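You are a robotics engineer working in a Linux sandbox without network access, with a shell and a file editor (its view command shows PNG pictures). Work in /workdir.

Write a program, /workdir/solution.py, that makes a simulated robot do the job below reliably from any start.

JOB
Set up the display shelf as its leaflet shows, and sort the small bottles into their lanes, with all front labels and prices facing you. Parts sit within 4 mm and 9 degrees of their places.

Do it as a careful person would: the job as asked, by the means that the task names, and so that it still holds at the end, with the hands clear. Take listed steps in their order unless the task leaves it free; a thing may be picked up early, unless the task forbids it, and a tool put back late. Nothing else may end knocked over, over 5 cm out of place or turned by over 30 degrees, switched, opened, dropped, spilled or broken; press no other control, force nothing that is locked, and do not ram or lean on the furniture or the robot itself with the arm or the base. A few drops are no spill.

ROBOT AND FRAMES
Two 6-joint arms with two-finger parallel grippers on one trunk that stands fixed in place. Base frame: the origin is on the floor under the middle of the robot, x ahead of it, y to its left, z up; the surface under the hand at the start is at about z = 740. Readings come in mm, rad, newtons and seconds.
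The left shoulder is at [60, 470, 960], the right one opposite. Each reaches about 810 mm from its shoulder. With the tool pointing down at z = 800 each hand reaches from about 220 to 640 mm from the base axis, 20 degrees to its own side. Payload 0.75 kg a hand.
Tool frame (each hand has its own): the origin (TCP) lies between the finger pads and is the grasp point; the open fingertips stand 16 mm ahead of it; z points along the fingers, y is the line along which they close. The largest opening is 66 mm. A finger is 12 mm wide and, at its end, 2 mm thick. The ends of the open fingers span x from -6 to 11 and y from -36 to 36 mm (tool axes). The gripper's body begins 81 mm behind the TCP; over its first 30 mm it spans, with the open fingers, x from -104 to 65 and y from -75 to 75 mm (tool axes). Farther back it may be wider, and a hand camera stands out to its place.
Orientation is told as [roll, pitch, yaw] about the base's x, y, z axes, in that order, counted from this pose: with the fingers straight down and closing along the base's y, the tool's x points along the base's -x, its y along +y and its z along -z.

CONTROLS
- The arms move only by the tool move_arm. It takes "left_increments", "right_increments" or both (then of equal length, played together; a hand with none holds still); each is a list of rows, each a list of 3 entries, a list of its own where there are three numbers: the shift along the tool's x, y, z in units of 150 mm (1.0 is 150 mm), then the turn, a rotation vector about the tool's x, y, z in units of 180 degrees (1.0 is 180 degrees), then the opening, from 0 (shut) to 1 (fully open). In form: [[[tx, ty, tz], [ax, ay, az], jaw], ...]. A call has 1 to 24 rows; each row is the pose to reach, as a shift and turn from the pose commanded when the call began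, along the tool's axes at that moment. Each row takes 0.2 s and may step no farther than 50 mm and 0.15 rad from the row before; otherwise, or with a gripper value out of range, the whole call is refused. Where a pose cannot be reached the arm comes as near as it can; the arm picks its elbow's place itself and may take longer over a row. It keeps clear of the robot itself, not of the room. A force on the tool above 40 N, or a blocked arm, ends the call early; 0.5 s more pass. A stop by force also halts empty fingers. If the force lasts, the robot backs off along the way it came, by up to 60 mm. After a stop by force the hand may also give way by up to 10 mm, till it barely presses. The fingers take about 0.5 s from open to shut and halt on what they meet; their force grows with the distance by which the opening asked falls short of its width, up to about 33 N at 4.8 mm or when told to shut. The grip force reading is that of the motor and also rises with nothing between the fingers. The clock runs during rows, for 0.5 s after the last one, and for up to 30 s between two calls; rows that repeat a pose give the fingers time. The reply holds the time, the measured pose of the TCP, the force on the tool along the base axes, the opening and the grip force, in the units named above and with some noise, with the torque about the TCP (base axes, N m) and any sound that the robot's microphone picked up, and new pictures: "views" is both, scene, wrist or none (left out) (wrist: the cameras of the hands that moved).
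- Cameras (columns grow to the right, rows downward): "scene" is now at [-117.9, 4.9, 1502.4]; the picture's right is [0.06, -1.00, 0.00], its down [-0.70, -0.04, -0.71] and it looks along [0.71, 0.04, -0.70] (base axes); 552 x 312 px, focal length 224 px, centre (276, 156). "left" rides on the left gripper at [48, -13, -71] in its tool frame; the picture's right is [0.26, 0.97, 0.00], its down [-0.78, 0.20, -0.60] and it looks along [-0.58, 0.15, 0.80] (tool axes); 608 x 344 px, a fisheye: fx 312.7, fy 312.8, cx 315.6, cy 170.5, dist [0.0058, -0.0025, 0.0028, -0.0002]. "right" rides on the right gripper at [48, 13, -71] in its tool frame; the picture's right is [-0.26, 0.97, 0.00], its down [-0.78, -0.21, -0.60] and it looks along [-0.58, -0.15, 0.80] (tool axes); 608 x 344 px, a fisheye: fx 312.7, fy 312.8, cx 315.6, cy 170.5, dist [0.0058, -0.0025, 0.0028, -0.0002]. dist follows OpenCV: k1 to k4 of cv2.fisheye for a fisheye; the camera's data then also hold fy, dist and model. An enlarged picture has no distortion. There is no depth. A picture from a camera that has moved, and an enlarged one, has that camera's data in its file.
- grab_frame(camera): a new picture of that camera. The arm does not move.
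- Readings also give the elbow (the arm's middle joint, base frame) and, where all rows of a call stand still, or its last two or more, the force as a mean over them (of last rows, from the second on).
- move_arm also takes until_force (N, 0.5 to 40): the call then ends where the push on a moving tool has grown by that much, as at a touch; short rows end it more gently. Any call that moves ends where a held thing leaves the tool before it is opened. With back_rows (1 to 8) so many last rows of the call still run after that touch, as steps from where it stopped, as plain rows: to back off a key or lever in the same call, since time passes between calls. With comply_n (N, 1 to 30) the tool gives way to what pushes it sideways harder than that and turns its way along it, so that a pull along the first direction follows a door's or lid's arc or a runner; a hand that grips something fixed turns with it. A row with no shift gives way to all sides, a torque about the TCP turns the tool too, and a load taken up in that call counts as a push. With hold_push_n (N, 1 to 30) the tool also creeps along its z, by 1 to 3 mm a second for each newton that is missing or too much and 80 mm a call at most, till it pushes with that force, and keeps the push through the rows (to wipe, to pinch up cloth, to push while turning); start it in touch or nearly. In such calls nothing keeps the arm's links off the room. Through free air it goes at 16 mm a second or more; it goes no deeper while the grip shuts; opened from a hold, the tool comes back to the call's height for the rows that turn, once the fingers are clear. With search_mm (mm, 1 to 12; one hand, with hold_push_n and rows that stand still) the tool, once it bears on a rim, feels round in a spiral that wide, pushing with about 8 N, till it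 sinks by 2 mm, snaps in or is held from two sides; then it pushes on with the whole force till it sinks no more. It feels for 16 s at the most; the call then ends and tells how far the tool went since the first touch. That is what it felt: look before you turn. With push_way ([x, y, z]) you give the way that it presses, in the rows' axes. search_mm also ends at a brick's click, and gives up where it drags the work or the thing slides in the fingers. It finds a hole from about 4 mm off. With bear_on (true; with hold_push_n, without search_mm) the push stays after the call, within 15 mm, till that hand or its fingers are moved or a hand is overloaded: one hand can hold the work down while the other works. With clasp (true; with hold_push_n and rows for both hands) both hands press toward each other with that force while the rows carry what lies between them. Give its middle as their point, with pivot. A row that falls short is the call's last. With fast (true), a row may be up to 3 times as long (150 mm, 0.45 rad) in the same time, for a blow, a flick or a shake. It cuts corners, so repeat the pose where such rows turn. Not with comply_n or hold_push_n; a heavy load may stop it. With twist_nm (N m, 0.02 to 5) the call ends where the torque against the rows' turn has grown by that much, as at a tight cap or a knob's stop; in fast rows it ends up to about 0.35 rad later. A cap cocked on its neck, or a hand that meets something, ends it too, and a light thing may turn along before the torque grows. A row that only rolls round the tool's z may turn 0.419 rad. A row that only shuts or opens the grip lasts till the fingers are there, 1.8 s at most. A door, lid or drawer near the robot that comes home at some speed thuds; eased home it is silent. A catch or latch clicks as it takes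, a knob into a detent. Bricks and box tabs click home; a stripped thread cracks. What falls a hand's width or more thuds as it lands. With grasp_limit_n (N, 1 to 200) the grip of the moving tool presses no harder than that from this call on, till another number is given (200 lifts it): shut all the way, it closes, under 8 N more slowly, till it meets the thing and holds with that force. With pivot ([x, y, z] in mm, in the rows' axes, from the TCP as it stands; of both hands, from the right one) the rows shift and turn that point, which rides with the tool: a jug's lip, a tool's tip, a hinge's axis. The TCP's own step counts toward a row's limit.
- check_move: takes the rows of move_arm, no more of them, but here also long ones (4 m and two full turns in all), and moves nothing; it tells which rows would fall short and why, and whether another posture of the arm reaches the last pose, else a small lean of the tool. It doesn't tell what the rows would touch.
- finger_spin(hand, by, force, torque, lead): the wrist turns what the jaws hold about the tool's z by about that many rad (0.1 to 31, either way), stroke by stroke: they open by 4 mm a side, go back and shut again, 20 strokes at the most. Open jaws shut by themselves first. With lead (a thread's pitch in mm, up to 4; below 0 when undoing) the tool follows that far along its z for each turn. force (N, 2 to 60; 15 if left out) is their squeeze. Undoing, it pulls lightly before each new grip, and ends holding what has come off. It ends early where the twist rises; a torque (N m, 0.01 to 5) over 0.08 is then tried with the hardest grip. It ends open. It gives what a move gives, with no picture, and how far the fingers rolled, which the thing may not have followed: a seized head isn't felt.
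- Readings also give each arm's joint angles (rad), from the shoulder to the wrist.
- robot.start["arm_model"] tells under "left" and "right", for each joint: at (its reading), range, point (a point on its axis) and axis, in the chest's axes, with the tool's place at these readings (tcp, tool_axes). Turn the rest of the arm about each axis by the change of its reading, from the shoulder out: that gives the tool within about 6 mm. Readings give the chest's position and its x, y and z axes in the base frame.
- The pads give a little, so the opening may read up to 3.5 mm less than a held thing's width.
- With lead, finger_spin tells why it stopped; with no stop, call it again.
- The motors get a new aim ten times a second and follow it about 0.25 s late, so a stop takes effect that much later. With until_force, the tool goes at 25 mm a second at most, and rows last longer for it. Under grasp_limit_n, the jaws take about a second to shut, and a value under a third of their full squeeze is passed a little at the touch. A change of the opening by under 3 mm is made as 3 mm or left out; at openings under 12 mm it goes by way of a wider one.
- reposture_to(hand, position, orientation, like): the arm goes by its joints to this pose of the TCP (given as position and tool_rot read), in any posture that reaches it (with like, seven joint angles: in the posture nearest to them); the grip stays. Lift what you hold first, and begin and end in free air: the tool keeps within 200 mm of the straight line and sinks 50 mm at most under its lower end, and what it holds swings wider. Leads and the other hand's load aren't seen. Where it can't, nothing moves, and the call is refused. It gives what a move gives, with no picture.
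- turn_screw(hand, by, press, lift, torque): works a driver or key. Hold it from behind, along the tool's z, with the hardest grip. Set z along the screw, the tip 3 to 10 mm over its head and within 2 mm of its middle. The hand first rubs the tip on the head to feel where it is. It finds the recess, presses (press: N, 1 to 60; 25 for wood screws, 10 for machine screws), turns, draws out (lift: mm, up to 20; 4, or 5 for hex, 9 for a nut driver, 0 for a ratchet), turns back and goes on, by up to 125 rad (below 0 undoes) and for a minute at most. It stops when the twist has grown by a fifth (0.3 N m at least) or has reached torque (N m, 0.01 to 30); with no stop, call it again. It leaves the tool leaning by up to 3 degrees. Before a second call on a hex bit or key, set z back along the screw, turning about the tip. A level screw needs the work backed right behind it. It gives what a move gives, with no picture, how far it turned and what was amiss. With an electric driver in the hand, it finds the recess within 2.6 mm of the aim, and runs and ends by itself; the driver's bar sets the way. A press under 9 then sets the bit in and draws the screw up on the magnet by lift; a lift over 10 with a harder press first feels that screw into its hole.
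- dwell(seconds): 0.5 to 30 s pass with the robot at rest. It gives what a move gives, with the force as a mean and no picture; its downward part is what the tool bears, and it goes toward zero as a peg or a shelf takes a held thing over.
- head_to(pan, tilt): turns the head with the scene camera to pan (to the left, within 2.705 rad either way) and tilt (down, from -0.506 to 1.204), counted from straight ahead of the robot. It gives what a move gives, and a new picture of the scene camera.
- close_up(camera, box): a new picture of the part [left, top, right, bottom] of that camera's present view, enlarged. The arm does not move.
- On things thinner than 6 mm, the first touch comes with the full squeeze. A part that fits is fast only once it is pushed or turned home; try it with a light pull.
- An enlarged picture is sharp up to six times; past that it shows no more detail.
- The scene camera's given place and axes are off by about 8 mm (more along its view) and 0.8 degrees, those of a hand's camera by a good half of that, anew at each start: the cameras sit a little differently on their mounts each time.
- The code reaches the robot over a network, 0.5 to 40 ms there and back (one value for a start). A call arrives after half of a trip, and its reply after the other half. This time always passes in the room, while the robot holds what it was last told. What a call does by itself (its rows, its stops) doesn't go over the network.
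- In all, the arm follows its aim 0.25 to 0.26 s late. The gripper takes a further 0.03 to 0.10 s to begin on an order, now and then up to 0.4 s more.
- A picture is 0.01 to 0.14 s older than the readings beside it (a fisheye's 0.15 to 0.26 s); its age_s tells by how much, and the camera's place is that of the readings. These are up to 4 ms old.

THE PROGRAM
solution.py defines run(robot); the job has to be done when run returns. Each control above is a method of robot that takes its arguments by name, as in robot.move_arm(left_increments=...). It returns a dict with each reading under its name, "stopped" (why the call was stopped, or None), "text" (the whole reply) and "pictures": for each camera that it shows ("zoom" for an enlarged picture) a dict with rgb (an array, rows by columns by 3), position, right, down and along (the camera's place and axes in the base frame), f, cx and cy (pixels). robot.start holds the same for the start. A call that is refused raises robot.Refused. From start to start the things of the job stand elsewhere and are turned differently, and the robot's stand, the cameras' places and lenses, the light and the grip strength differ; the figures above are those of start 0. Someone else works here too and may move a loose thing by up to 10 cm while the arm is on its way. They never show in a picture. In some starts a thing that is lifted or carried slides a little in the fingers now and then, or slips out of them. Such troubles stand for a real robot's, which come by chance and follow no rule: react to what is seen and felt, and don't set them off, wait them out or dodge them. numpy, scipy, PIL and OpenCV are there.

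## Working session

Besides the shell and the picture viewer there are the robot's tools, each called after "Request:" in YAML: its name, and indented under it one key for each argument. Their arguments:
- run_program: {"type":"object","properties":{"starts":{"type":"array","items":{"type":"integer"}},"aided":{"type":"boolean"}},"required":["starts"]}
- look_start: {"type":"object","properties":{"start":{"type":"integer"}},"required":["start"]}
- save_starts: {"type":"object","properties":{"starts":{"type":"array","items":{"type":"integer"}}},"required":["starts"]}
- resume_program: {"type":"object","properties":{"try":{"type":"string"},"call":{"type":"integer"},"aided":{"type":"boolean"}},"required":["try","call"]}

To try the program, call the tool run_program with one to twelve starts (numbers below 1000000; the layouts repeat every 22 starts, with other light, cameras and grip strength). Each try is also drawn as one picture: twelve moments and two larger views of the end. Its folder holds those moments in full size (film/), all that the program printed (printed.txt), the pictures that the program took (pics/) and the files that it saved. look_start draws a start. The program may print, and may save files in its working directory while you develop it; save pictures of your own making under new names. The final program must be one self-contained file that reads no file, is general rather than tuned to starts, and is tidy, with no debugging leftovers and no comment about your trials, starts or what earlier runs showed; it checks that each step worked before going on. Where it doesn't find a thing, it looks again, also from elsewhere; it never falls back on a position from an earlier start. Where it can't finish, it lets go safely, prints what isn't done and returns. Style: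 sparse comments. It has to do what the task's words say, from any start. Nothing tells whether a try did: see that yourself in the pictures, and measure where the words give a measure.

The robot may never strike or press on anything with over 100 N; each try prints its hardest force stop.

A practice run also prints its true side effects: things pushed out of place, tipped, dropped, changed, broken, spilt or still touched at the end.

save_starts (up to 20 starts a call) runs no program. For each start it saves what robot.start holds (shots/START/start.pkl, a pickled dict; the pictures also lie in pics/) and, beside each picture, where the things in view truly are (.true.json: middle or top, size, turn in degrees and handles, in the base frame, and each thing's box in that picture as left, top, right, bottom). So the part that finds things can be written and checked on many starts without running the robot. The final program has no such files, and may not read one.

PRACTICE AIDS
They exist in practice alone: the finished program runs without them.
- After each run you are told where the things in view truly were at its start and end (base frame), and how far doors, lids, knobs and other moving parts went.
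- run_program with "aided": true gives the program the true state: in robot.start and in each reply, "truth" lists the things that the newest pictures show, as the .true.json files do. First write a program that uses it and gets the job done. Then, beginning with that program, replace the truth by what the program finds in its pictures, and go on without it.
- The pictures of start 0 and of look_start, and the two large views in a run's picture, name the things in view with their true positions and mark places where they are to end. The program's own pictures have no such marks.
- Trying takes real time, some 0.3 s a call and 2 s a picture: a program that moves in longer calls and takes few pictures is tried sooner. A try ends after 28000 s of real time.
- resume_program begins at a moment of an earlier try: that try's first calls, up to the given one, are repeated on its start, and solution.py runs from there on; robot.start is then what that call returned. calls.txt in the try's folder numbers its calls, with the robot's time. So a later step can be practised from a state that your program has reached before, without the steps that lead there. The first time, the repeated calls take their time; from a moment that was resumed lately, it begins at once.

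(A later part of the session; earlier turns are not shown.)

```bash
cd /workdir && cat src/g_job.py
```

```text
# ---------------------------------------------------------------- handling

SLIDE, CREEP = spread(1, 0.1, 7, 0.1, 3, 0.2), spread(0.3, 0.1, 0.7, 0.12, 0.5, 0.15)


def grip_axes(part):
    """A frame between the pads, in a held part's axes: y is across the pads and z is the way that it would slide."""
    down = -part.parent.T[2, :3]
    return inv(part.local) @ pose(*PADS) @ about("y", np.arctan2(down[0], down[2]))


def barely_held(part):
    return apply(inv(part.local), PADS)[2] > (part.shape.high[2] - 1 if part.kind.flat else part.kind.cap[2] + 9)


def seat_under(part):
    approach, play = (SLOT_APPROACH, SLOT_PLAY) if part.kind.flat else (TABLE_APPROACH, BOTTLE_PLAY)
    return Seat(part.parent, part.local, approach, play)


def wander(part):
    """How a part may be off when it is left alone: a plate within its slot's plane, a bottle on its floor."""
    if part.kind.flat:
        return spread(0.3, 2, 2, 1.5, 0.7, 0.2)
    return spread(3, 3, 3, 1.5, 1.5, 3) if part.fallen else spread(2, 2, 0.3, 0.5, 0.5, 3)


def holding_at(part, seat, offset):
    """The hand's pose that has a held part at an offset from its seat.

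    A plate's free end keeps off the slot's end. A bottle is aimed short, as the arm gives outward on setting it down.
    """
    hold = inv(part.local)
    if part.kind.flat:
        return seat.at(offset) @ pose(y=np.clip(hold[1, 3] / 130, -0.8, 0.8)) @ hold
    return pose(*0.7 * unit((part.parent.base.T - seat.T)[:2, 3])) @ seat.at(offset) @ hold


def sits(part, seat, distance, degrees):
    middle = pose(z=part.shape.high[2] / 2)
    off, angle = apart(part.T @ middle, seat.T @ middle)
    return off < distance and angle < degrees * DEG


def pinched(kind, local):
    """A part's pose in the hand, once the fingers have centred it and squared it to their pads."""
    if kind.flat:
        pivot = PADS - local[:3, 0] * apply(inv(local), PADS)[0]
        turn = np.cross(local[:3, 0], (0, np.sign(local[1, 0]), 0))
    else:
        pivot, turn = apply(local, kind.cap), np.cross(local[:3, 2], local[:3, 2] * (1, 0, 1))
    return pose(*pivot * (1, 0, 1), turn=turn) @ pose(*-pivot) @ local


def hover(part, hand):
    """The hand's pose lifted till its fingertips are clear above a part."""
    tips = apply(hand, finger_shape(0).edges[:, 0])[:, 2].min()
    return pose(z=np.clip(apply(part.T, part.shape.skin)[:, 2].max() + 14 - tips, 25, 70)) @ hand


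class Handler:
    """Moves the hands, and picks up and puts down parts."""

    def __init__(self, site):
        self.site, self.arms, self.resting = site, site.arms, set()

    def clear_view(self):
        for arm in self.arms:
            here = arm.hand.T[:2, 3]
            arm.go(pose(*here - 80 * unit(here - arm.shoulder[:2, 3]), 1080) @ DOWN, free=False)
            arm.go(arm.rest, free=False)
            arm.anchor()
            self.resting.add(arm)

    def travel(self, arm, goal, margins=(18, 10, 4)):
        """Moves an empty hand to a pose, with the other arm out of the way."""
        if goal is not arm.rest:
            self.rest(*(other for other in self.arms if other is not arm))
            self.resting.discard(arm)
        relief = Relief(self.site.things())
        for margin in margins:
            path = find_path(arm, arm.hand.T, goal, arm.hand.shape.skin, relief, margin)
            if path:
                for waypoint in legs(arm, path + [goal]):
                    arm.go(waypoint, 1.0 if margin > 15 else 0.5)
                return
        raise Trouble(f"the {arm.side} hand has no free way")

    def rest(self, *arms):
        for arm in arms:
            if arm not in self.resting:
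                self.travel(arm, arm.rest)
                arm.anchor()
                self.resting.add(arm)

    def calibrate(self, arm):
        """Looks at the fingers and the shelf from several postures, which shows the arm's and its camera's errors."""
        site, side = self.site, np.sign(arm.shoulder[1, 3])
        views = [(-70, 110, 190, 0, -5), (-10, 170, 160, -70, 0), (-60, 40, 150, 25, 0), (-70, 120, 110, -40, 25),
                 (-40, 130, 130, -20, -15), (-90, 150, 170, -30, 10), (-50, 90, 210, 10, 0)]
        seen = 0
        for x, y, z, spin, tilt in views:
            goal = site.fixtures["shelf"].T @ pose(x, side * y, z) @ about("z", side * spin * DEG)
            goal = goal @ about("y", -tilt * DEG) @ DOWN
            for _ in range(8):
                if arm.solve(goal[None])[1][0] < 0.12:
                    away = unit(goal[:3, 3] - arm.shoulder[:3, 3])
                    goal[:3, :3] = pose(turn=np.cross(away, (0, 0, 0.12)))[:3, :3] @ goal[:3, :3]
                    goal[:2, 3] -= 12 * away[:2]
            margin = 25 if seen else 45
            goals = raised(goal, range(0, 100, 10))
            free = Relief(site.things()).admits(arm, goals, arm.hand.shape.skin, margin)
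            if not free.any():
                continue
            self.travel(arm, goals[free.argmax()], (margin, margin - 8))
            shot = site.hand_shot(arm)
            fingers = fit(shot, [arm.hand], lambda: [(arm.hand.shape, arm.hand.T)], 0.5) or 0
            seen += (site.fit(shot, site.landmarks(), 0.6) or 0) >= 0.6 and fingers >= 0.5
            if seen == 4:
                return
        if seen < 2:
            raise Trouble(f"the {arm.side} hand's camera does not find the shelf")

    def settle(self, arm, goal, points, tolerance, tries=5):
        """Corrects the hand till these points of it are where the goal has them; height counts less."""
        for _ in range(tries):
            off = norm((apply(goal, points) - apply(arm.hand.T, points)) * (1, 1, 0.45), axis=-1).max()
            if off < tolerance and apart(goal, arm.hand.T)[1] < 1.5 * DEG:
                break
            arm.go(goal, 0.35)

    def misses(self, arm, part, *leeway):
        """Looks at a part with the head's and the hand's camera; tells whether it is missing where it should show."""
        shots = [self.site.scene_shot(part), self.site.hand_look(arm)]
        return self.site.spot(shots[::-1] if part.fallen else shots, part, *leeway) is False

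    def advance(self, hop):
        if hop.part.fallen and hop.seat:
            self.drag(hop.arm, hop.part, hop.grasp, hop.seat.T @ inv(hop.part.T))
        elif hop.arm.held is None:
            self.pick(hop.arm, hop.part, hop.grasp, hop.hold)
        elif hangs_over(hop.part, hop.seat) or self.carry(hop.arm, hop.seat):
            self.put(hop.arm, hop.seat)

    def reach(self, arm, part, grasp, opening):
        """Puts the open fingers round a part, unless a closer look calls for a new plan."""
        planned, arm.opening = part.T @ grasp, opening
        arm.picks.append(planned)
        self.travel(arm, hover(part, planned))
        part.loosen(wander(part) if part.fallen else spread(0.5, 0.5, 0.1, 0.1, 0.1, 0.3))
        if self.misses(arm, part, wander(part) if part.fallen else spread(3, 3, 0.1, 0.1, 0.1, 4)):
            self.site.parts.remove(part)
            raise Trouble(f"the {part.name} is not where it was")
        distance, angle = apart(part.T @ grasp, planned)
        if distance > (4 if part.fallen else 8) or angle > 10 * DEG:
            return False
        self.settle(arm, hover(part, part.T @ grasp), (0, 0, 10), 3.0)
        self.settle(arm, part.T @ grasp, (0, 0, 10), 1.5, 2 if part.fallen else 5)
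        return True

    def drag(self, arm, part, grasp, move):
        if self.reach(arm, part, grasp, FULL_OPENING):
            try:
                arm.grip(30, 15)
                arm.go(move @ arm.hand.T, 0.2, free=False)
            finally:
                part.reset(arm.hand.T @ inv(grasp), wander(part))
                arm.grip(FULL_OPENING)
            arm.go(hover(part, arm.hand.T), 0.2, free=False)

    def pick(self, arm, part, grasp, hold):
        kind, fallen = part.kind, part.fallen
        if not self.reach(arm, part, grasp, approach_opening(kind, grasp)):
            return
        try:
            if not arm.squeeze(kind):
                raise Trouble(f"the fingers missed the {part.name}")
        except Trouble:
            self.back_off(arm, part)
            self.site.parts.remove(part)
            raise
        arm.held, part.origin = part, seat_under(part)
        part.reset(pinched(kind, inv(arm.hand.T) @ part.T), np.zeros(6), arm.hand)
        part.loosen(spread(1, 0.6, 1, 0.7, 1.5, 0.4 if kind.flat else 1.5), inv(part.local))
        if fallen:
            self.swing_up(arm, hold)
        arm.go(pose(z=30) @ arm.hand.T, 0.25, free=False)
        self.look_at_held(arm)
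        if barely_held(part):
            self.put(arm, part.origin)

    def swing_up(self, arm, hold):
        """Raises a fallen bottle in a grip so light that it turns upright between the pads."""
        part = arm.held
        poses, grasps = swing(part.T, inv(part.local), hold)
        part.origin = Seat(None, pose(z=self.site.floor_at(part.T) - part.T[2, 3]) @ upright(part.T),
                           TABLE_APPROACH, BOTTLE_PLAY)
        forces = [3, 5, 8]
        arm.squeeze(part.kind, forces.pop())
        for T, grasp in zip(poses[1:], grasps[1:]):
            arm.go(T @ grasp, 0.3, free=False)
            self.find_swung(arm)
            while forces and lean_of(part.T) > lean_of(T) + 14 * DEG:
                arm.squeeze(part.kind, forces.pop())
                self.find_swung(arm)
        arm.squeeze(part.kind)

    def find_swung(self, arm):
        """Finds how far a held part has turned between the pads."""
        site, part = self.site, arm.held
        shots, axes = [site.scene_shot(part, border=40), site.hand_look(arm)], grip_axes(part)
        part.loosen(SLIDE if part.kind.flat else spread(1, 0.1, 2, 1, 7, 2), axes)
        before = site.belief.save()
        outcomes = [(0.8, before)]
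        for angle in np.arange(-45, 46, 15) * DEG:
            part.local = part.local @ axes @ about("y", angle) @ inv(axes)
            share = sum(site.fit(shot, [part], 0.5) or 0 for shot in shots)
            outcomes.append((share - 0.15 * abs(angle), site.belief.save()))
            site.belief.restore(before)
        site.belief.restore(max(outcomes, key=lambda outcome: outcome[0])[1])

    def look_at_held(self, arm):
        part = arm.held
        part.loosen(CREEP * (1 if part.kind.flat else 2), grip_axes(part))
        if arm.width < arm.opening + 0.8 or self.misses(arm, part, SLIDE, grip_axes(part), 0.3):
            raise Trouble(f"the {part.name} is not seen in the fingers")

    def carry(self, arm, seat):
        """Brings a held part over a seat; tells whether it stayed as it was in the fingers."""
        part, held = arm.held, arm.held.local
        for margin in (18, 12, 8):
            path = carry_path(arm, part.kind, arm.hand.T, inv(held), seat, Relief(self.site.things(part)), margin)
            for waypoint in legs(arm, path or []):
                arm.go(waypoint, 0.7 if margin > 10 else 0.4)
                self.look_at_held(arm)
                if apart(held, part.local)[0] > 6 or apart(held, part.local)[1] > 8 * DEG:
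                    return False
            if path:
                return True
        raise Trouble(f"there is no free way for the {part.name}")

    def put(self, arm, seat):
        """Lines a held part up and lowers it. A plate that does not go in is tried a little to each side."""
        part = arm.held
        allowed = np.array((3.5, 7, 3.5) if part.kind.flat else (1.8, 1.8, 4.5) if seat.holder else (9, 9, 4.5))
        way_in = seat.approach[1:][-2 if hangs_over(part, seat) else 0:]
        nudges = [(0, 0), (0, 1.5), (0, -1.5), (-2, 0), (2, 0), (0, 3), (0, -3)] if part.kind.flat else 5 * [(0, 0)]
        for attempt, nudge in enumerate(nudges):
            shift = np.abs(seat.local[:3, :2]) @ nudge
            for offset in seat.approach[-2:] if attempt else way_in:
                self.line_up(arm, seat, shift + offset, 2.0)
                self.look_at_held(arm)
                self.line_up(arm, seat, shift + offset, 1.0 if offset is seat.approach[-1] else 2.0)
            if (self.lower(arm, seat, shift) < allowed + 0.4 * min(attempt, 4)).all():
                return self.release(arm, seat)
            arm.go(pose(z=seat.approach[-2][2] - foot_error(part, seat)[:, 2].min()) @ arm.hand.T, 0.25, free=False)
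            part.loosen(spread(0.7, 0.1, 2, 0.3, 2.5, 0.2), grip_axes(part))
            self.look_at_held(arm)
        raise Trouble(f"the {part.name} does not go into its place")

    def line_up(self, arm, seat, offset, tolerance):
        part = arm.held
        self.settle(arm, holding_at(part, seat, offset), apply(part.local, foot_of(part)), tolerance, 7)

    def lower(self, arm, seat, shift):
        """Lowers a held part in stages till it holds the hand back; gives how far it then is off its seat."""
        part, left, aim = arm.held, seat.approach[-1][2], 0
        for _ in range(7):
            aim = max(left - 12, aim - 4 if aim < 0 else -4)
            goal = holding_at(part, seat, shift + (0, 0, aim))
            arm.go(goal, 0.15, free=False)
            lag = (arm.hand.T - goal)[2, 3]
            if aim > 10:
                self.look_at_held(arm)
            left = foot_error(part, seat)[:, 2].mean()
            if lag > 10.5 or (lag > 3 and left < (2 if part.kind.flat else 4.5)):
                break
        self.look_at_held(arm)
        error = foot_error(part, seat)
        return np.r_[np.abs(error[:, :2]).max(0), max(left, *error[:, 2])]

    def release(self, arm, seat):
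        part, arm.held = arm.held, None
        base = np.eye(4) if seat.holder is None else seat.holder.T
        part.reset(inv(base) @ part.T, spread(1.5, 1.5, 1.5, 2, 2, 2), seat.holder)
        part.pin(seat.holder, seat.local, seat.play)
        if seat.holder is self.site.fixtures["shelf"]:
            self.site.shelved.add(part.kind)
        arm.go(arm.hand.T, free=False)
        self.back_off(arm, part)
        if self.misses(arm, part, wander(part)):
            self.site.parts.remove(part)
            raise Trouble(f"the {part.name} did not stay where it was put")

    def back_off(self, arm, part):
        above = part.shape.skin[part.shape.skin[:, 2] > apply(inv(part.T) @ arm.hand.T, PADS)[2]]
        width = 2 * np.abs(apply(inv(arm.hand.T) @ part.T, above)[:, 1]).max(initial=arm.width / 2)
        arm.grip(np.clip(width + (8 if part.kind.flat else 14), approach_opening(part.kind), FULL_OPENING))
        arm.go(hover(part, arm.hand.T), 0.35)

    def let_go(self, arm):
        part, arm.held = arm.held, None
        part.reset(part.T, UPRIGHT)
        self.back_off(arm, part)


def legs(arm, path):
    return [waypoint for last, waypoint in zip([arm.hand.T] + path, path) if not np.allclose(last, waypoint, atol=1e-3)]


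# ---------------------------------------------------------------- the job

def both_ways(kind, seats):
    return [seat.turned(angle) for seat in seats for angle in (0, np.pi)[:1 + kind.reversible]]


@dataclass(eq=False)
class Step:
    kind: Kind
    seat: Seat
    place: str
    part: Part = None

    def met_by(self, part, distance, degrees):
        return any(sits(part, seat, distance, degrees) for seat in both_ways(self.kind, [self.seat]))

    def blocked_by(self, part):
        """Whether a bottle stands in the lane in front of this step's place, or one of another kind on it."""
        if self.kind.flat or part.kind.flat or isinstance(part.parent, Hand):
            return False
        (x, y), (depth, lane) = (inv(self.seat.holder.T) @ part.T)[:2, 3], self.seat.local[:2, 3]
        return 0 < x < depth + (-30 if part.kind is self.kind else 30) and abs(y - lane) < LANE / 2


class Job:
    def __init__(self, robot):
        self.site = Site(robot)
        self.arms, self.handler, self.steps, self.dropped = self.site.arms, Handler(self.site), [], set()

    def run(self):
        self.handler.clear_view()
        complete = self.site.search(self.site.overview())
        if "shelf" not in self.site.fixtures or self.site.order is None:
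            complete = self.look_around()
        if "shelf" not in self.site.fixtures or self.site.order is None:
            raise Trouble("the shelf or its leaflet is not to be found")
        for arm in self.arms:
            self.handler.calibrate(arm)
        if not complete:
            self.look_around()
        self.steps = self.leaflet_steps()
        for _ in range(2 * len(self.steps)):
            if self.pending():
                self.do(self.pending()[0])
                if not self.pending():
                    self.review()

    def pending(self):
        return [step for step in self.steps if not step.part]

    def leaflet_steps(self):
        """Within each of the leaflet's steps the place farthest from the stock comes first."""
        site, shelf = self.site, self.site.fixtures["shelf"]
        dividers = [Step(DIVIDER, site.slots(DIVIDER)[lane], f"right of lane {lane + 1}") for lane in range(3)]
        guard = [Step(GUARD, site.slots(GUARD)[0], "in its slot")]
        tickets, bottles = [], []
        for lane, k in enumerate(site.order):
            tickets.append(Step(TICKETS[k], site.slots(TICKETS[k])[lane], f"at lane {lane + 1}"))
            for x, row in zip(BOTTLE_XS, ("back", "middle", "front")):
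                seat = Seat(shelf, pose(x, LANES[lane], DECK) @ pose(*BOTTLES[k].origin), LANE_APPROACH, BOTTLE_PLAY)
                bottles.append(Step(BOTTLES[k], seat, f"in the {row} of lane {lane + 1}"))
        for group, name in ((dividers, "divider stand"), (tickets, "ticket stand")):
            group.sort(key=lambda step: -apart(step.seat.T, site.fixtures.get(name, shelf).T)[0])
        return dividers + guard + tickets + bottles

    def relays(self, part):
        """Free seats where a part can be set down for a new grip: slots for plates, bare table for bottles."""
        site = self.site
        if part.kind.flat:
            aim = self.pending()[0].seat
            return both_ways(part.kind, [seat for seat in site.slots(part.kind)
                                         if site.is_free(seat.T, part) and apart(seat.T, aim.T)[0] > 15])
        places = np.array([pose(*place) for place in site.bare]).reshape(-1, 4, 4)
        places = places[Relief(site.things(part)).clears(places, np.array([(0, 0, 61)]), 60)]
        chosen = {norm(places[:, :2, 3] - (290, y), axis=1).argmin() for y in (-160, 0, 160) if len(places)}
        places = [places[k] @ turn for k in chosen for turn in turns_on(0, range(0, 360, 30))]
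        places += [part.origin.T] if isinstance(part.parent, Hand) else []
        return [Seat(None, place, TABLE_APPROACH, BOTTLE_PLAY) for place in places]

    def plan(self, part, goals=None, without=None):
        """The next hop toward the goals or, without goals, onto any relay seat."""
        relays, relief, eye = self.relays(part), Relief(self.site.things(part, without)), self.site.camera.T[:3, 3]
        if part.fallen:
            return cheapest([plan_raising(self.arms, part, relief, eye), plan_dragging(self.arms, part, relief)])
        if goals is None:
            goals, relays = relays, []
        return plan_hop(self.arms, part, goals, relays, relief, eye) if goals else None

    def choose(self, step, parts):
        """The next hop. Bottles in front of the place are taken out first, and so are neighbours that hem a part in."""
        arm, goals = self.carrier(), both_ways(step.kind, [step.seat])
        ahead = list(filter(step.blocked_by, self.site.parts))
        if arm:
            if ahead or arm.held.kind is not step.kind or not self.site.is_free(step.seat.T, arm.held):
                goals = [seat for seat in self.relays(arm.held) if apart(seat.T, arm.held.origin.T)[0] > 60]
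            return self.plan(arm.held, goals)
        if ahead:
            parts, goals = [max(ahead, key=lambda part: apart(part.T, step.seat.T)[0])], None
        parts = [part for part in parts if part.fallen or step.met_by(part, 30, 360)] or parts
        hop = cheapest(self.plan(part, goals) for part in parts)
        if hop:
            return hop
        pairs = [(part, other) for part in parts for other in self.loose() if 0 < apart(part.T, other.T)[0] < 180]
        pairs = [(part, other) for part, other in pairs if self.plan(part, goals, other)] or pairs
        return cheapest(self.plan(other) for _, other in pairs)

    def loose(self):
        return [part for part in self.site.parts if all(part is not step.part for step in self.steps)]

    def carrier(self):
        return next((arm for arm in self.arms if arm.held), None)

    def do(self, step):
        """Works on a step through its troubles; after every second one the part is gripped anew."""
        for arm in self.arms:
            arm.picks.clear()
        for attempt in range(8):
            try:
                if attempt:
                    self.recover()
                if attempt % 2 == 0:
                    self.set_aside()
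                return self.bring(step)
            except Trouble as trouble:
                print(f"Trouble: {trouble}.")
        raise Trouble(f"the {step.kind.name} does not get {step.place}")

    def bring(self, step):
        """Plans and makes one move after another till a part sits in the step's place."""
        for moves in range(16):
            allowed = 3.5 if step.kind.flat else min(1.9 + 0.07 * moves, 2.8)
            parts = [] if self.carrier() else [part for part in self.loose() if part.kind is step.kind]
            step.part = next((part for part in parts if step.met_by(part, allowed, 6)), None)
            if step.part:
                return
            hop = self.choose(step, parts)
            if not hop:
                break
            for other in self.steps:
                if other.part is hop.part:
                    other.part = None
            self.handler.advance(hop)
        raise Trouble(f"no {step.kind.name} can be brought {step.place}")

    def set_aside(self):
        """Puts what a hand holds on a relay seat."""
        for _ in range(4):
            hop = self.carrier() and self.plan(self.carrier().held)
            if hop:
                self.handler.advance(hop)

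    def recover(self):
        """Feels whether a held part is still there; with empty hands, checks everything."""
        arm = self.carrier()
        if arm:
            part = arm.held
            if arm.squeeze(part.kind):
                return self.handler.find_swung(arm)
            self.dropped.add(part.kind)
            try:
                self.handler.let_go(arm)
                self.handler.rest(arm)
            finally:
                self.site.parts.remove(part)
        self.review()
        for kind in filter(self.site.lacks, self.dropped):
            raise Trouble(f"the {kind.name} slipped out and is not to be found")

    def review(self):
        """Checks every part with the arms out of the way, and searches for those that are gone."""
        site = self.site
        self.handler.rest(*self.arms)
        waiting = list(site.parts)
        while waiting:
            group = [part for part in waiting if apart(part.T, waiting[0].T)[0] < 220]
            shot = site.scene_shot(*group)
            for part in group:
                waiting.remove(part)
                if part.fallen or site.spot([shot], part, wander(part)) is False:
                    site.parts.remove(part)
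        for step in self.steps:
            if step.part not in site.parts or not step.met_by(step.part, 5 if step.kind.flat else 3, 7.5):
                step.part = None
        if any(map(site.lacks, STOCK)):
            self.look_around()

    def look_around(self):
        """Searches with the head's camera, and then with the hands' cameras from above."""
        site = self.site
        self.handler.rest(*self.arms)
        if site.search(site.overview(), bool(self.steps)):
            return True
        for arm, (x, y, spin) in itertools.product(self.arms, ((480, 420, 0), (440, 200, -40), (280, 300, 0))):
            side = np.sign(arm.shoulder[1, 3])
            self.handler.travel(arm, pose(x, side * y, 1040) @ about("z", side * spin * DEG) @ about("y", 0.1) @ DOWN)
            if site.search(site.hand_look(arm), bool(self.steps)):
                return True
        return False

    def leave(self):
        """Sets down what a hand still holds, as low as it can, and clears the hands."""
        for arm in self.arms:
            if arm.held:
                part = arm.held
                lower = raised(arm.hand.T, range(0, -300, -3))
                points = np.vstack([arm.hand.shape.skin, apply(part.local, part.shape.skin)])
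                free = Relief(self.site.things(part)).admits(arm, lower, points, 0)
                arm.go(lower[max(free.argmin() - 1, 0)], 0.3, free=False)
                self.handler.let_go(arm)
        self.handler.rest(*self.arms)


def run(robot):
    job = Job(robot)
    for stage in (job.run, job.set_aside, job.leave):
        try:
            stage()
        except (Trouble, robot.Refused, np.linalg.LinAlgError) as trouble:
            print(f"Stopped: {trouble}.")
    undone = [f"the {step.kind.name} {step.place}" for step in job.pending()] if job.steps else ["the whole job"]
    print(f"Not done: {', '.join(undone)}." if undone else "The display is set up.")
```

```bash
cd /workdir && cat src/f_site.py
```

```text
# ---------------------------------------------------------------- what stands where

UPRIGHT = spread(1, 1, 0.02, 0.005, 0.005, 1)
SLOT_PLAY, BOTTLE_PLAY = spread(0.7, 0.7, 0.2, 0.1, 3, 0.6), spread(300, 300, 0.3, 0.1, 0.1, 300)
SLOT_APPROACH, TABLE_APPROACH = [(0, 0, 30), (0, 0, 17)], [(0, 0, 30), (0, 0, 6)]
LANE_APPROACH = [(-25, -10, 75), (-5, 0, 66), (-5, 0, 19), (0, 0, 17), (0, 0, 4)]
SHELF_SLOTS = {
    "divider stand": ([pose(DIVIDER_X, y - LANE / 2, DECK) @ about("z", np.pi / 2) for y in LANES[:-1]],
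                      [(-5, 0, 46), (-4, 0, 16), (-0.5, 0, 15)]),
    "guard stand": ([pose(0, 0, DECK)], [(-3, 0, 72), (-1, 0, 42), (0, 0, 29)]),
    "ticket stand": ([pose(TICKET_X, y, DECK) for y in LANES], SLOT_APPROACH)}
ROUND_TURNS = np.arange(-180, 180, 1.5) * DEG


class Part(Frame):
    """A loose thing of the job. Its doubt is how unsure the turn of a round one is."""

    def __init__(self, belief, kind, local, sigma, parent=None):
        super().__init__(belief, local, sigma, parent, kind.shape, kind.name)
        self.kind, self.doubt, self.origin = kind, np.pi, None

    @property
    def fallen(self):
        return not isinstance(self.parent, Hand) and lean_of(self.T) > 16 * DEG


def turns_on(z, degrees):
    return [pose(z=z) @ about("z", angle * DEG) for angle in degrees]


def inside_any(things, shape, T):
    middle = apply(T, shape.corners.mean(0))
    spots = [(apply(inv(thing.T), middle), thing.shape) for thing in things]
    return any(((spot > other.low - 8) & (spot < other.high + 8)).all() for spot, other in spots)


class Site:
    """The estimate of the work place, and the looks that keep it up to date."""

    def __init__(self, robot):
        self.robot, self.belief = robot, Belief()
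        self.arms = [Arm(robot, side, self.belief) for side in ("left", "right")]
        self.lenses = dict(robot.start["pictures"], **robot.head_to(pan=0.08, tilt=0.82)["pictures"])
        self.camera = Frame(self.belief, camera_pose(self.lenses["scene"]), spread(6, 6, 10, 0.6, 0.6, 0.6),
                            name="scene")
        self.platform = Frame(self.belief, pose(z=TABLE_Z), UPRIGHT * (9, 1, 1, 1, 1, 0.7), None, PLATFORM, "platform")
        self.fixtures, self.parts = {"platform": self.platform}, []
        self.order, self.bare, self.shelved = None, [], set()

    def things(self, *but):
        return [thing for thing in [*self.fixtures.values(), *self.parts] if thing not in but]

    def bodies(self, camera, but=None):
        found = [(thing.shape, thing.T) for thing in self.things(but)]
        for arm in self.arms:
            found += [(arm.hand.shape, arm.hand.T)] + ([] if camera is arm.camera else arm.bodies())
        return found

    def landmarks(self):
        return [fixture for name, fixture in self.fixtures.items() if name == "shelf" or name in STANDS]

    def lacks(self, kind):
        return STOCK.count(kind) - sum(part.kind is kind for part in self.parts)

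    def slots(self, kind):
        """The seats that take a kind of plate: those of the shelf, from the left, then those of its stand."""
        name = next(name for name in STANDS if kind in STANDS[name][2])
        places, approach = SHELF_SLOTS[name]
        seats = [Seat(self.fixtures.get("shelf"), place, approach, SLOT_PLAY) for place in places]
        seats += [Seat(self.fixtures.get(name), pose(x, y, STAND_FLOOR), SLOT_APPROACH, SLOT_PLAY)
                  for x, y in STANDS[name][3]]
        return [seat for seat in seats if seat.holder]

    def is_free(self, T, but=None):
        return all(apart(part.T, T)[0] > 15 for part in self.parts if part is not but)

    def close_up(self, camera, box):
        picture = self.robot.close_up(camera=camera.name, box=[int(round(side)) for side in box])["pictures"]["zoom"]
        return Shot(picture, camera)

    def scene_box(self, points):
        whole = Shot(self.lenses["scene"], self.camera)
        pixels = whole.pixels(apply(inv(self.camera.T), points))
        size = whole.size * np.clip((np.ptp(pixels, axis=0) / whole.size).max(), 1 / 6, 1)
        return np.clip((pixels.min(0) + pixels.max(0) - size) / 2, 0, whole.size - size), size

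    def scene_shot(self, *things, border=12):
        points = np.vstack([apply(thing.T, thing.shape.skin[::3]) for thing in things])
        corner, size = self.scene_box(np.vstack([points + border, points - border]))
        self.camera.loosen(spread(0.08, 0.08, 0.15, 0.006, 0.006, 0.006))
        return self.close_up(self.camera, np.r_[corner, corner + size])

    def closer(self, view, thing, border=25):
        return self.scene_shot(thing, border=border) if view.camera is self.camera else view

    def hand_shot(self, arm):
        """A wide view past the fingers; the pause lets the camera's delay pass."""
        time.sleep(0.25)
        lens = self.lenses[arm.side]
        box = np.array([-0.74, -0.32, 0.74, -0.14]) * lens["f"] + 2 * [lens["cx"], lens["cy"]]
        return self.close_up(arm.camera, box)

    def hand_look(self, arm):
        """A hand's picture, after it has corrected that hand's pose by the landmarks in it."""
        shot = self.hand_shot(arm)
        if self.landmarks():
            self.fit(shot, self.landmarks(), 0.55)
        return shot

    def overview(self):
        """One picture of the whole table, joined from four enlarged ones."""
        corner, size = self.scene_box(np.array(list(itertools.product((300, 760), (-480, 660), (720, 930)))))
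        tiles = [self.close_up(self.camera, np.r_[corner + size * 0.49 * at, corner + size * (0.51 + 0.49 * at)])
                 for at in np.array([(0, 0), (1, 0), (0, 1), (1, 1)])]
        first = tiles[0]
        joined = np.full((*(first.size[::-1] * 1.94).astype(int), 3), np.nan, np.float32)
        for tile in tiles:
            scale = first.f / tile.f
            placed = cv2.warpAffine(tile.rgb, np.c_[np.eye(2) * scale, first.centre - tile.centre * scale],
                                    joined.shape[1::-1], borderValue=3 * [np.nan])
            both = np.isfinite(joined + placed)
            joined = np.where(np.isnan(joined), placed * (joined[both].sum() + 1) / (placed[both].sum() + 1), joined)
        cx, cy = first.centre + 0.5
        return Shot(dict(rgb=np.nan_to_num(joined), f=first.f, cx=cx, cy=cy), self.camera)

    def fit(self, shot, things, least=0.45):
        return fit(shot, things, lambda: self.bodies(shot.camera), least)

    def surface(self, shot, part):
        return shot.surface([(part.shape, part.T)] + self.bodies(shot.camera, part))

    def spot(self, shots, part, wider, centre=np.eye(4), least=0.45):
        """Fits a part to pictures, if need be ever farther from its estimate. None means that it is hidden."""
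        before, best, kept, fallen = self.belief.save(), 0.0, None, part.fallen
        for reach, needed in ((0, least), (1, 0.55), (3, 0.6)):
            part.loosen(wider * reach, centre)
            shares = [share for share in [self.fit(shot, [part], 0.52) for shot in shots] if share is not None]
            if not reach:
                views = len(shares)
            if not views:
                return None
            share = sum(shares) / max(views, len(shares))
            if self.is_free(part.T, part) and (fallen or not part.fallen) and share > max(needed, best + 0.03 * reach):
                best, kept = share, self.belief.save()
            self.belief.restore(before)
            if best > 0.92 - 0.2 * reach:
                break
        if kept:
            self.belief.restore(kept)
            for shot in shots if part.kind.round else []:
                self.read_label(shot, part)
        return bool(kept)

    def read_label(self, shot, part):
        """Turns a round bottle's estimate as its label shows, weighed against what was known."""
        points, tone = self.surface(shot, part)
        square = (unit(points * (1, 1, 0)) * unit(apply(inv(part.T), shot.camera.T[:3, 3]) - points)).sum(1) > 0.2
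        odds = label_odds(part.shape, points[square], tone[square], ROUND_TURNS)
        odds *= np.exp(-0.5 * (ROUND_TURNS / part.doubt) ** 2) + 1e-4
        turn = ROUND_TURNS[odds.argmax()]
        part.spin(turn)
        part.doubt = max(np.sqrt(np.average(2 - 2 * np.cos(ROUND_TURNS - turn), weights=odds)), 4 * DEG)

    def read_price(self, shot, ticket):
        """Turns a ticket's estimate round unless its printed side is where the picture has it."""
        points, tone = self.surface(shot, ticket)
        price = tone[(np.abs(points[:, 1:] - (0, 23.5)) < (24, 7.5)).all(1)].mean(1)
        if len(price) > 30 and (price.std() > 0.15) != (apply(inv(ticket.T), shot.camera.T[:3, 3])[0] < 0):
            ticket.spin(np.pi)

    def search(self, view, upset=False):
        """Looks in a view for all that is not found yet; tells whether everything now is."""
        if "shelf" not in self.fixtures:
            self.find_fixture(view, "shelf", SHELF, range(-42, 43, 3))
        if "leaflet" not in self.fixtures:
            self.find_leaflet(view)
        places = self.fallen_places(view) if upset else []
        self.find_fallen(view, places, 0.75)
        self.find_bottles(view)
        self.find_fallen(view, places, 0.68)
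        for name, (_, _, kinds, _) in STANDS.items():
            if any(map(self.lacks, kinds)):
                self.find_stand(view, name)
                self.find_plates(view, kinds, self.fixtures.get(name))
                if self.shelved.intersection(kinds):
                    self.find_plates(view, kinds, self.fixtures["shelf"])
        if view.camera is self.camera:
            self.fit(view, [self.platform], 0.3)
            self.find_bare_table(view)
        return {"shelf", "leaflet"} <= set(self.fixtures) and not any(map(self.lacks, STOCK))

    def find_fixture(self, view, name, shape, degrees):
        """Adds a fixture at the best fitting of the places that look like it; gives the picture that confirms it."""
        places = [T for _, T in detect(view, shape, turns_on(TABLE_Z, degrees), 25)
                  if not inside_any(self.fixtures.values(), shape, T)]
        before, best = self.belief.save(), (0.3, None)
        fixture = self.fixtures[name] = Frame(self.belief, np.eye(4), UPRIGHT, None, shape, name)
        start = self.belief.save()
        for T in places[:6]:
            fixture.reset(T, UPRIGHT * (12, 12, 1, 1, 1, 6))
            share = self.fit(view, [fixture], 0.3) or 0
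            if share > best[0] + 0.05:
                best = share, self.belief.save()
            self.belief.restore(start)
        if best[1]:
            self.belief.restore(best[1])
            fixture.loosen(UPRIGHT)
            shot = self.closer(view, fixture)
            if (self.fit(shot, [fixture]) or 0) > 0.6:
                return shot
        del self.fixtures[name]
        return self.belief.restore(before)

    def find_leaflet(self, view):
        """Finds the leaflet, and reads the order of the lanes from its plan."""
        shot = self.find_fixture(view, "leaflet", LEAFLET, range(-30, 31, 3))
        if shot:
            page = inv(shot.camera.T) @ self.fixtures["leaflet"].T @ LEAFLET_PAGE
            cell = np.array([(0, y, z + row) for y in range(-8, 9) for z in range(-5, 6) for row in PLAN_ROWS])
            lanes = [shot.colours(shot.pixels(apply(page, cell + (0, y, 0)))).mean(0) for y in PLAN_LANES]
            tops = [np.average([colour for _, colour in kind.shape.lofts[:2]], 0, (3, 1)) for kind in BOTTLES]
            misses = log_colour(np.array(lanes))[:, None] - log_colour(np.array(tops))
            self.order = linear_sum_assignment(misses.var(2) + 0.1 * misses.mean(2) ** 2)[1]

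    def find_stand(self, view, name):
        """Searches for a stand, unless it still is where it was."""
        (_, _, kinds, slots), stand = STANDS[name], self.fixtures.get(name)
        if stand:
            if (self.fit(self.closer(view, stand), [stand]) or 1) > 0.4:
                return
            self.parts = [part for part in self.parts if part.parent is not stand]
            del self.fixtures[name]
        bare = stand_shape(*STANDS[name])
        plates = [loft for x, y in slots for loft in moved(kinds[0].shape.lofts, x, y, STAND_FLOOR)]
        full = self.lacks(kinds[0]) == len(slots)
        filled = Shape(*bare.lofts, *((rings, colour if full else None) for rings, colour in plates), slack=bare.slack)
        if self.find_fixture(view, name, filled, np.arange(-90, 90, 500 / bare.high[1])):
            self.fixtures[name].shape = bare

    def find_plates(self, view, kinds, holder):
        """Tries the missing ones of these kinds in a holder's free slots, matched to them by colour."""
        missing = [kind for kind in dict.fromkeys(kinds) for _ in range(self.lacks(kind))]
        seats = [seat for seat in self.slots(kinds[0]) if seat.holder is holder and self.is_free(seat.T)]
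        shot = missing and seats and self.closer(view, holder, 55)
        while missing and seats:
            bodies = [(kinds[0].shape, seat.T) for seat in seats]
            faces = [shot.surface([body] + bodies + self.bodies(shot.camera)) for body in bodies]
            pairs = linear_sum_assignment([[colour_misfit(kind.shape, *face) for kind in missing] for face in faces])
            parts = [Part(self.belief, missing[k], seats[at].local, SLOT_PLAY, holder) for at, k in zip(*pairs)]
            seats = [seat for at, seat in enumerate(seats) if at not in pairs[0]]
            self.parts += parts
            for part in parts:
                if not self.spot([shot], part, SLOT_PLAY):
                    self.parts.remove(part)
                    continue
                missing.remove(part.kind)
                if part.kind in TICKETS:
                    self.read_price(shot, part)

    def find_bottles(self, view):
        known, rests = len(self.parts), turns_on(TABLE_Z + TRAY_FLOOR, range(0, 360, 30))
        places = [(kind, *at) for kind in filter(self.lacks, BOTTLES) for at in detect(view, kind.shape, rests, 5)]
        for least in (0.66, 0.56):
            for kind, _, T in sorted(places, key=lambda place: -place[1]):
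                if self.lacks(kind) and not inside_any(self.parts, kind.shape, T):
                    poses = [T @ turn for turn in turns_on(0, (0,) if kind.round else range(0, 360, 60))]
                    self.try_part(view, kind, poses, spread(7, 7, 0.5, 0.02, 0.02, 1 if kind.round else 18), least)
        found = self.parts[known:]
        for part in found:
            group = [other for other in found if apart(other.T, part.T)[0] < 220]
            if len(group) > 4 and not inside_any(self.fixtures.values(), TRAY, part.T):
                feet = np.array([other.T[:2, 3] for other in group])
                across = np.linalg.svd(feet - feet.mean(0))[2][1]
                T = pose(*feet.mean(0), TABLE_Z) @ about("z", np.arctan2(across[1], across[0]))
                tray = Frame(self.belief, T, UPRIGHT * (5, 5, 1, 1, 1, 3), None, TRAY, f"tray {len(self.fixtures)}")
                self.fixtures[tray.name] = tray
                self.fit(self.closer(view, tray), [tray], 0.3)
        for part in found:
            self.parts.remove(part)
            turns = turns_on(self.floor_at(part.T) - part.T[2, 3], (0,) if part.kind.round else (0, 180))
            self.try_part(view, part.kind, [part.T @ turn for turn in turns], spread(4, 4, 0.5, 0.02, 0.02, 6), 0.5)

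    def fallen_places(self, view):
        """The places that look most like a missing bottle that lies or leans."""
        places = []
        for kind in filter(self.lacks, BOTTLES):
            shape = kind.shape
            leans = [about("y", lean * DEG) @ pose(z=-shape.high[2] / 2) for lean in np.linspace(-90, 90, 9) if lean]
            rests = [turn @ T for T in leans
                     for turn in turns_on(TABLE_Z - apply(T, shape.skin)[:, 2].min(), range(0, 360, 12))]
            found = detect(view, shape, rests, 200)
            places += [(kind, T) for _, T in found if not inside_any(self.parts, shape, T)][:10]
        return places

    def find_fallen(self, view, places, least):
        for kind, T in places:
            if self.lacks(kind) and not inside_any(self.parts, kind.shape, T):
                poses = [T @ turn for turn in turns_on(0, (0,) if kind.round else range(0, 360, 90))]
                part = self.try_part(view, kind, poses, spread(9, 9, 9, 9, 9, 1 if kind.round else 20), least)
                if part and (lean_of(part.T) < 4 * DEG or self.mostly_hidden(view, part)):
                    self.parts.remove(part)
                elif part:
                    self.ground(part, view.camera.T[:3, 3])

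    def mostly_hidden(self, view, part):
        return len(self.surface(view, part)[0]) < 0.25 * len(view.surface([(part.shape, part.T)])[0])

    def ground(self, part, eye):
        """Levels an estimate that is nearly level, and shifts it along the line of sight onto what is under it."""
        T, lean = part.T, lean_of(part.T)
        if 86 * DEG < lean < 95 * DEG:
            T = between(upright(T), T, [90 * DEG / lean])[0]
        poses = np.array([pose(*unit(eye - T[:3, 3]) * step) @ T for step in range(-10, 26)])
        clear = Relief(self.fixtures.values()).clears(poses, part.shape.skin, 0)
        part.reset(poses[clear.argmax()] if clear.any() else T, spread(0.5, 0.5, 0.5, 0.5, 0.5, 2))

    def floor_at(self, T):
        for fixture in self.fixtures.values():
            spot, shape = (inv(fixture.T) @ T)[:2, 3], fixture.shape
            if shape in (TRAY, SHELF) and ((spot > shape.low[:2]) & (spot < shape.high[:2])).all():
                return TABLE_Z + (TRAY_FLOOR if shape is TRAY else DECK)
        return TABLE_Z

    def try_part(self, view, kind, poses, sigma, least):
        """Adds a part at the best of some rough poses, if enough of its edges show there."""
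        before = self.belief.save()
        part = Part(self.belief, kind, poses[0], sigma)
        self.parts.append(part)
        shot, outcomes = self.closer(view, part), []
        start = self.belief.save()
        for T in poses:
            part.reset(T, 0 * sigma)
            part.loosen(sigma, pose(z=kind.shape.high[2] / 2))
            share = self.fit(shot, [part]) or 0
            if share > least and not inside_any(self.parts[:-1], kind.shape, part.T):
                misfit = colour_misfit(kind.shape, *self.surface(shot, part))
                outcomes.append((share - 0.5 * misfit, self.belief.save()))
            self.belief.restore(start)
        if not outcomes:
            self.parts.remove(part)
            return self.belief.restore(before)
        self.belief.restore(max(outcomes, key=lambda outcome: outcome[0])[1])
        if kind.round:
            self.read_label(shot, part)
        return part

    def find_bare_table(self, view):
        """Places before the shelf that show the table's wood all round."""
        places = np.array(list(itertools.product(range(230, 351, 20), range(-300, 301, 20), [TABLE_Z])))
        patch = np.array(list(itertools.product(range(-40, 41, 10), range(-40, 41, 10), [0])))
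        pixels = view.pixels(apply(inv(view.camera.T), places[:, None] + patch))
        wood = likeness(view.colours(pixels, balanced(view.rgb)), WOOD) > 0.15
        self.bare = places[wood.mean(1) > 0.9]
```

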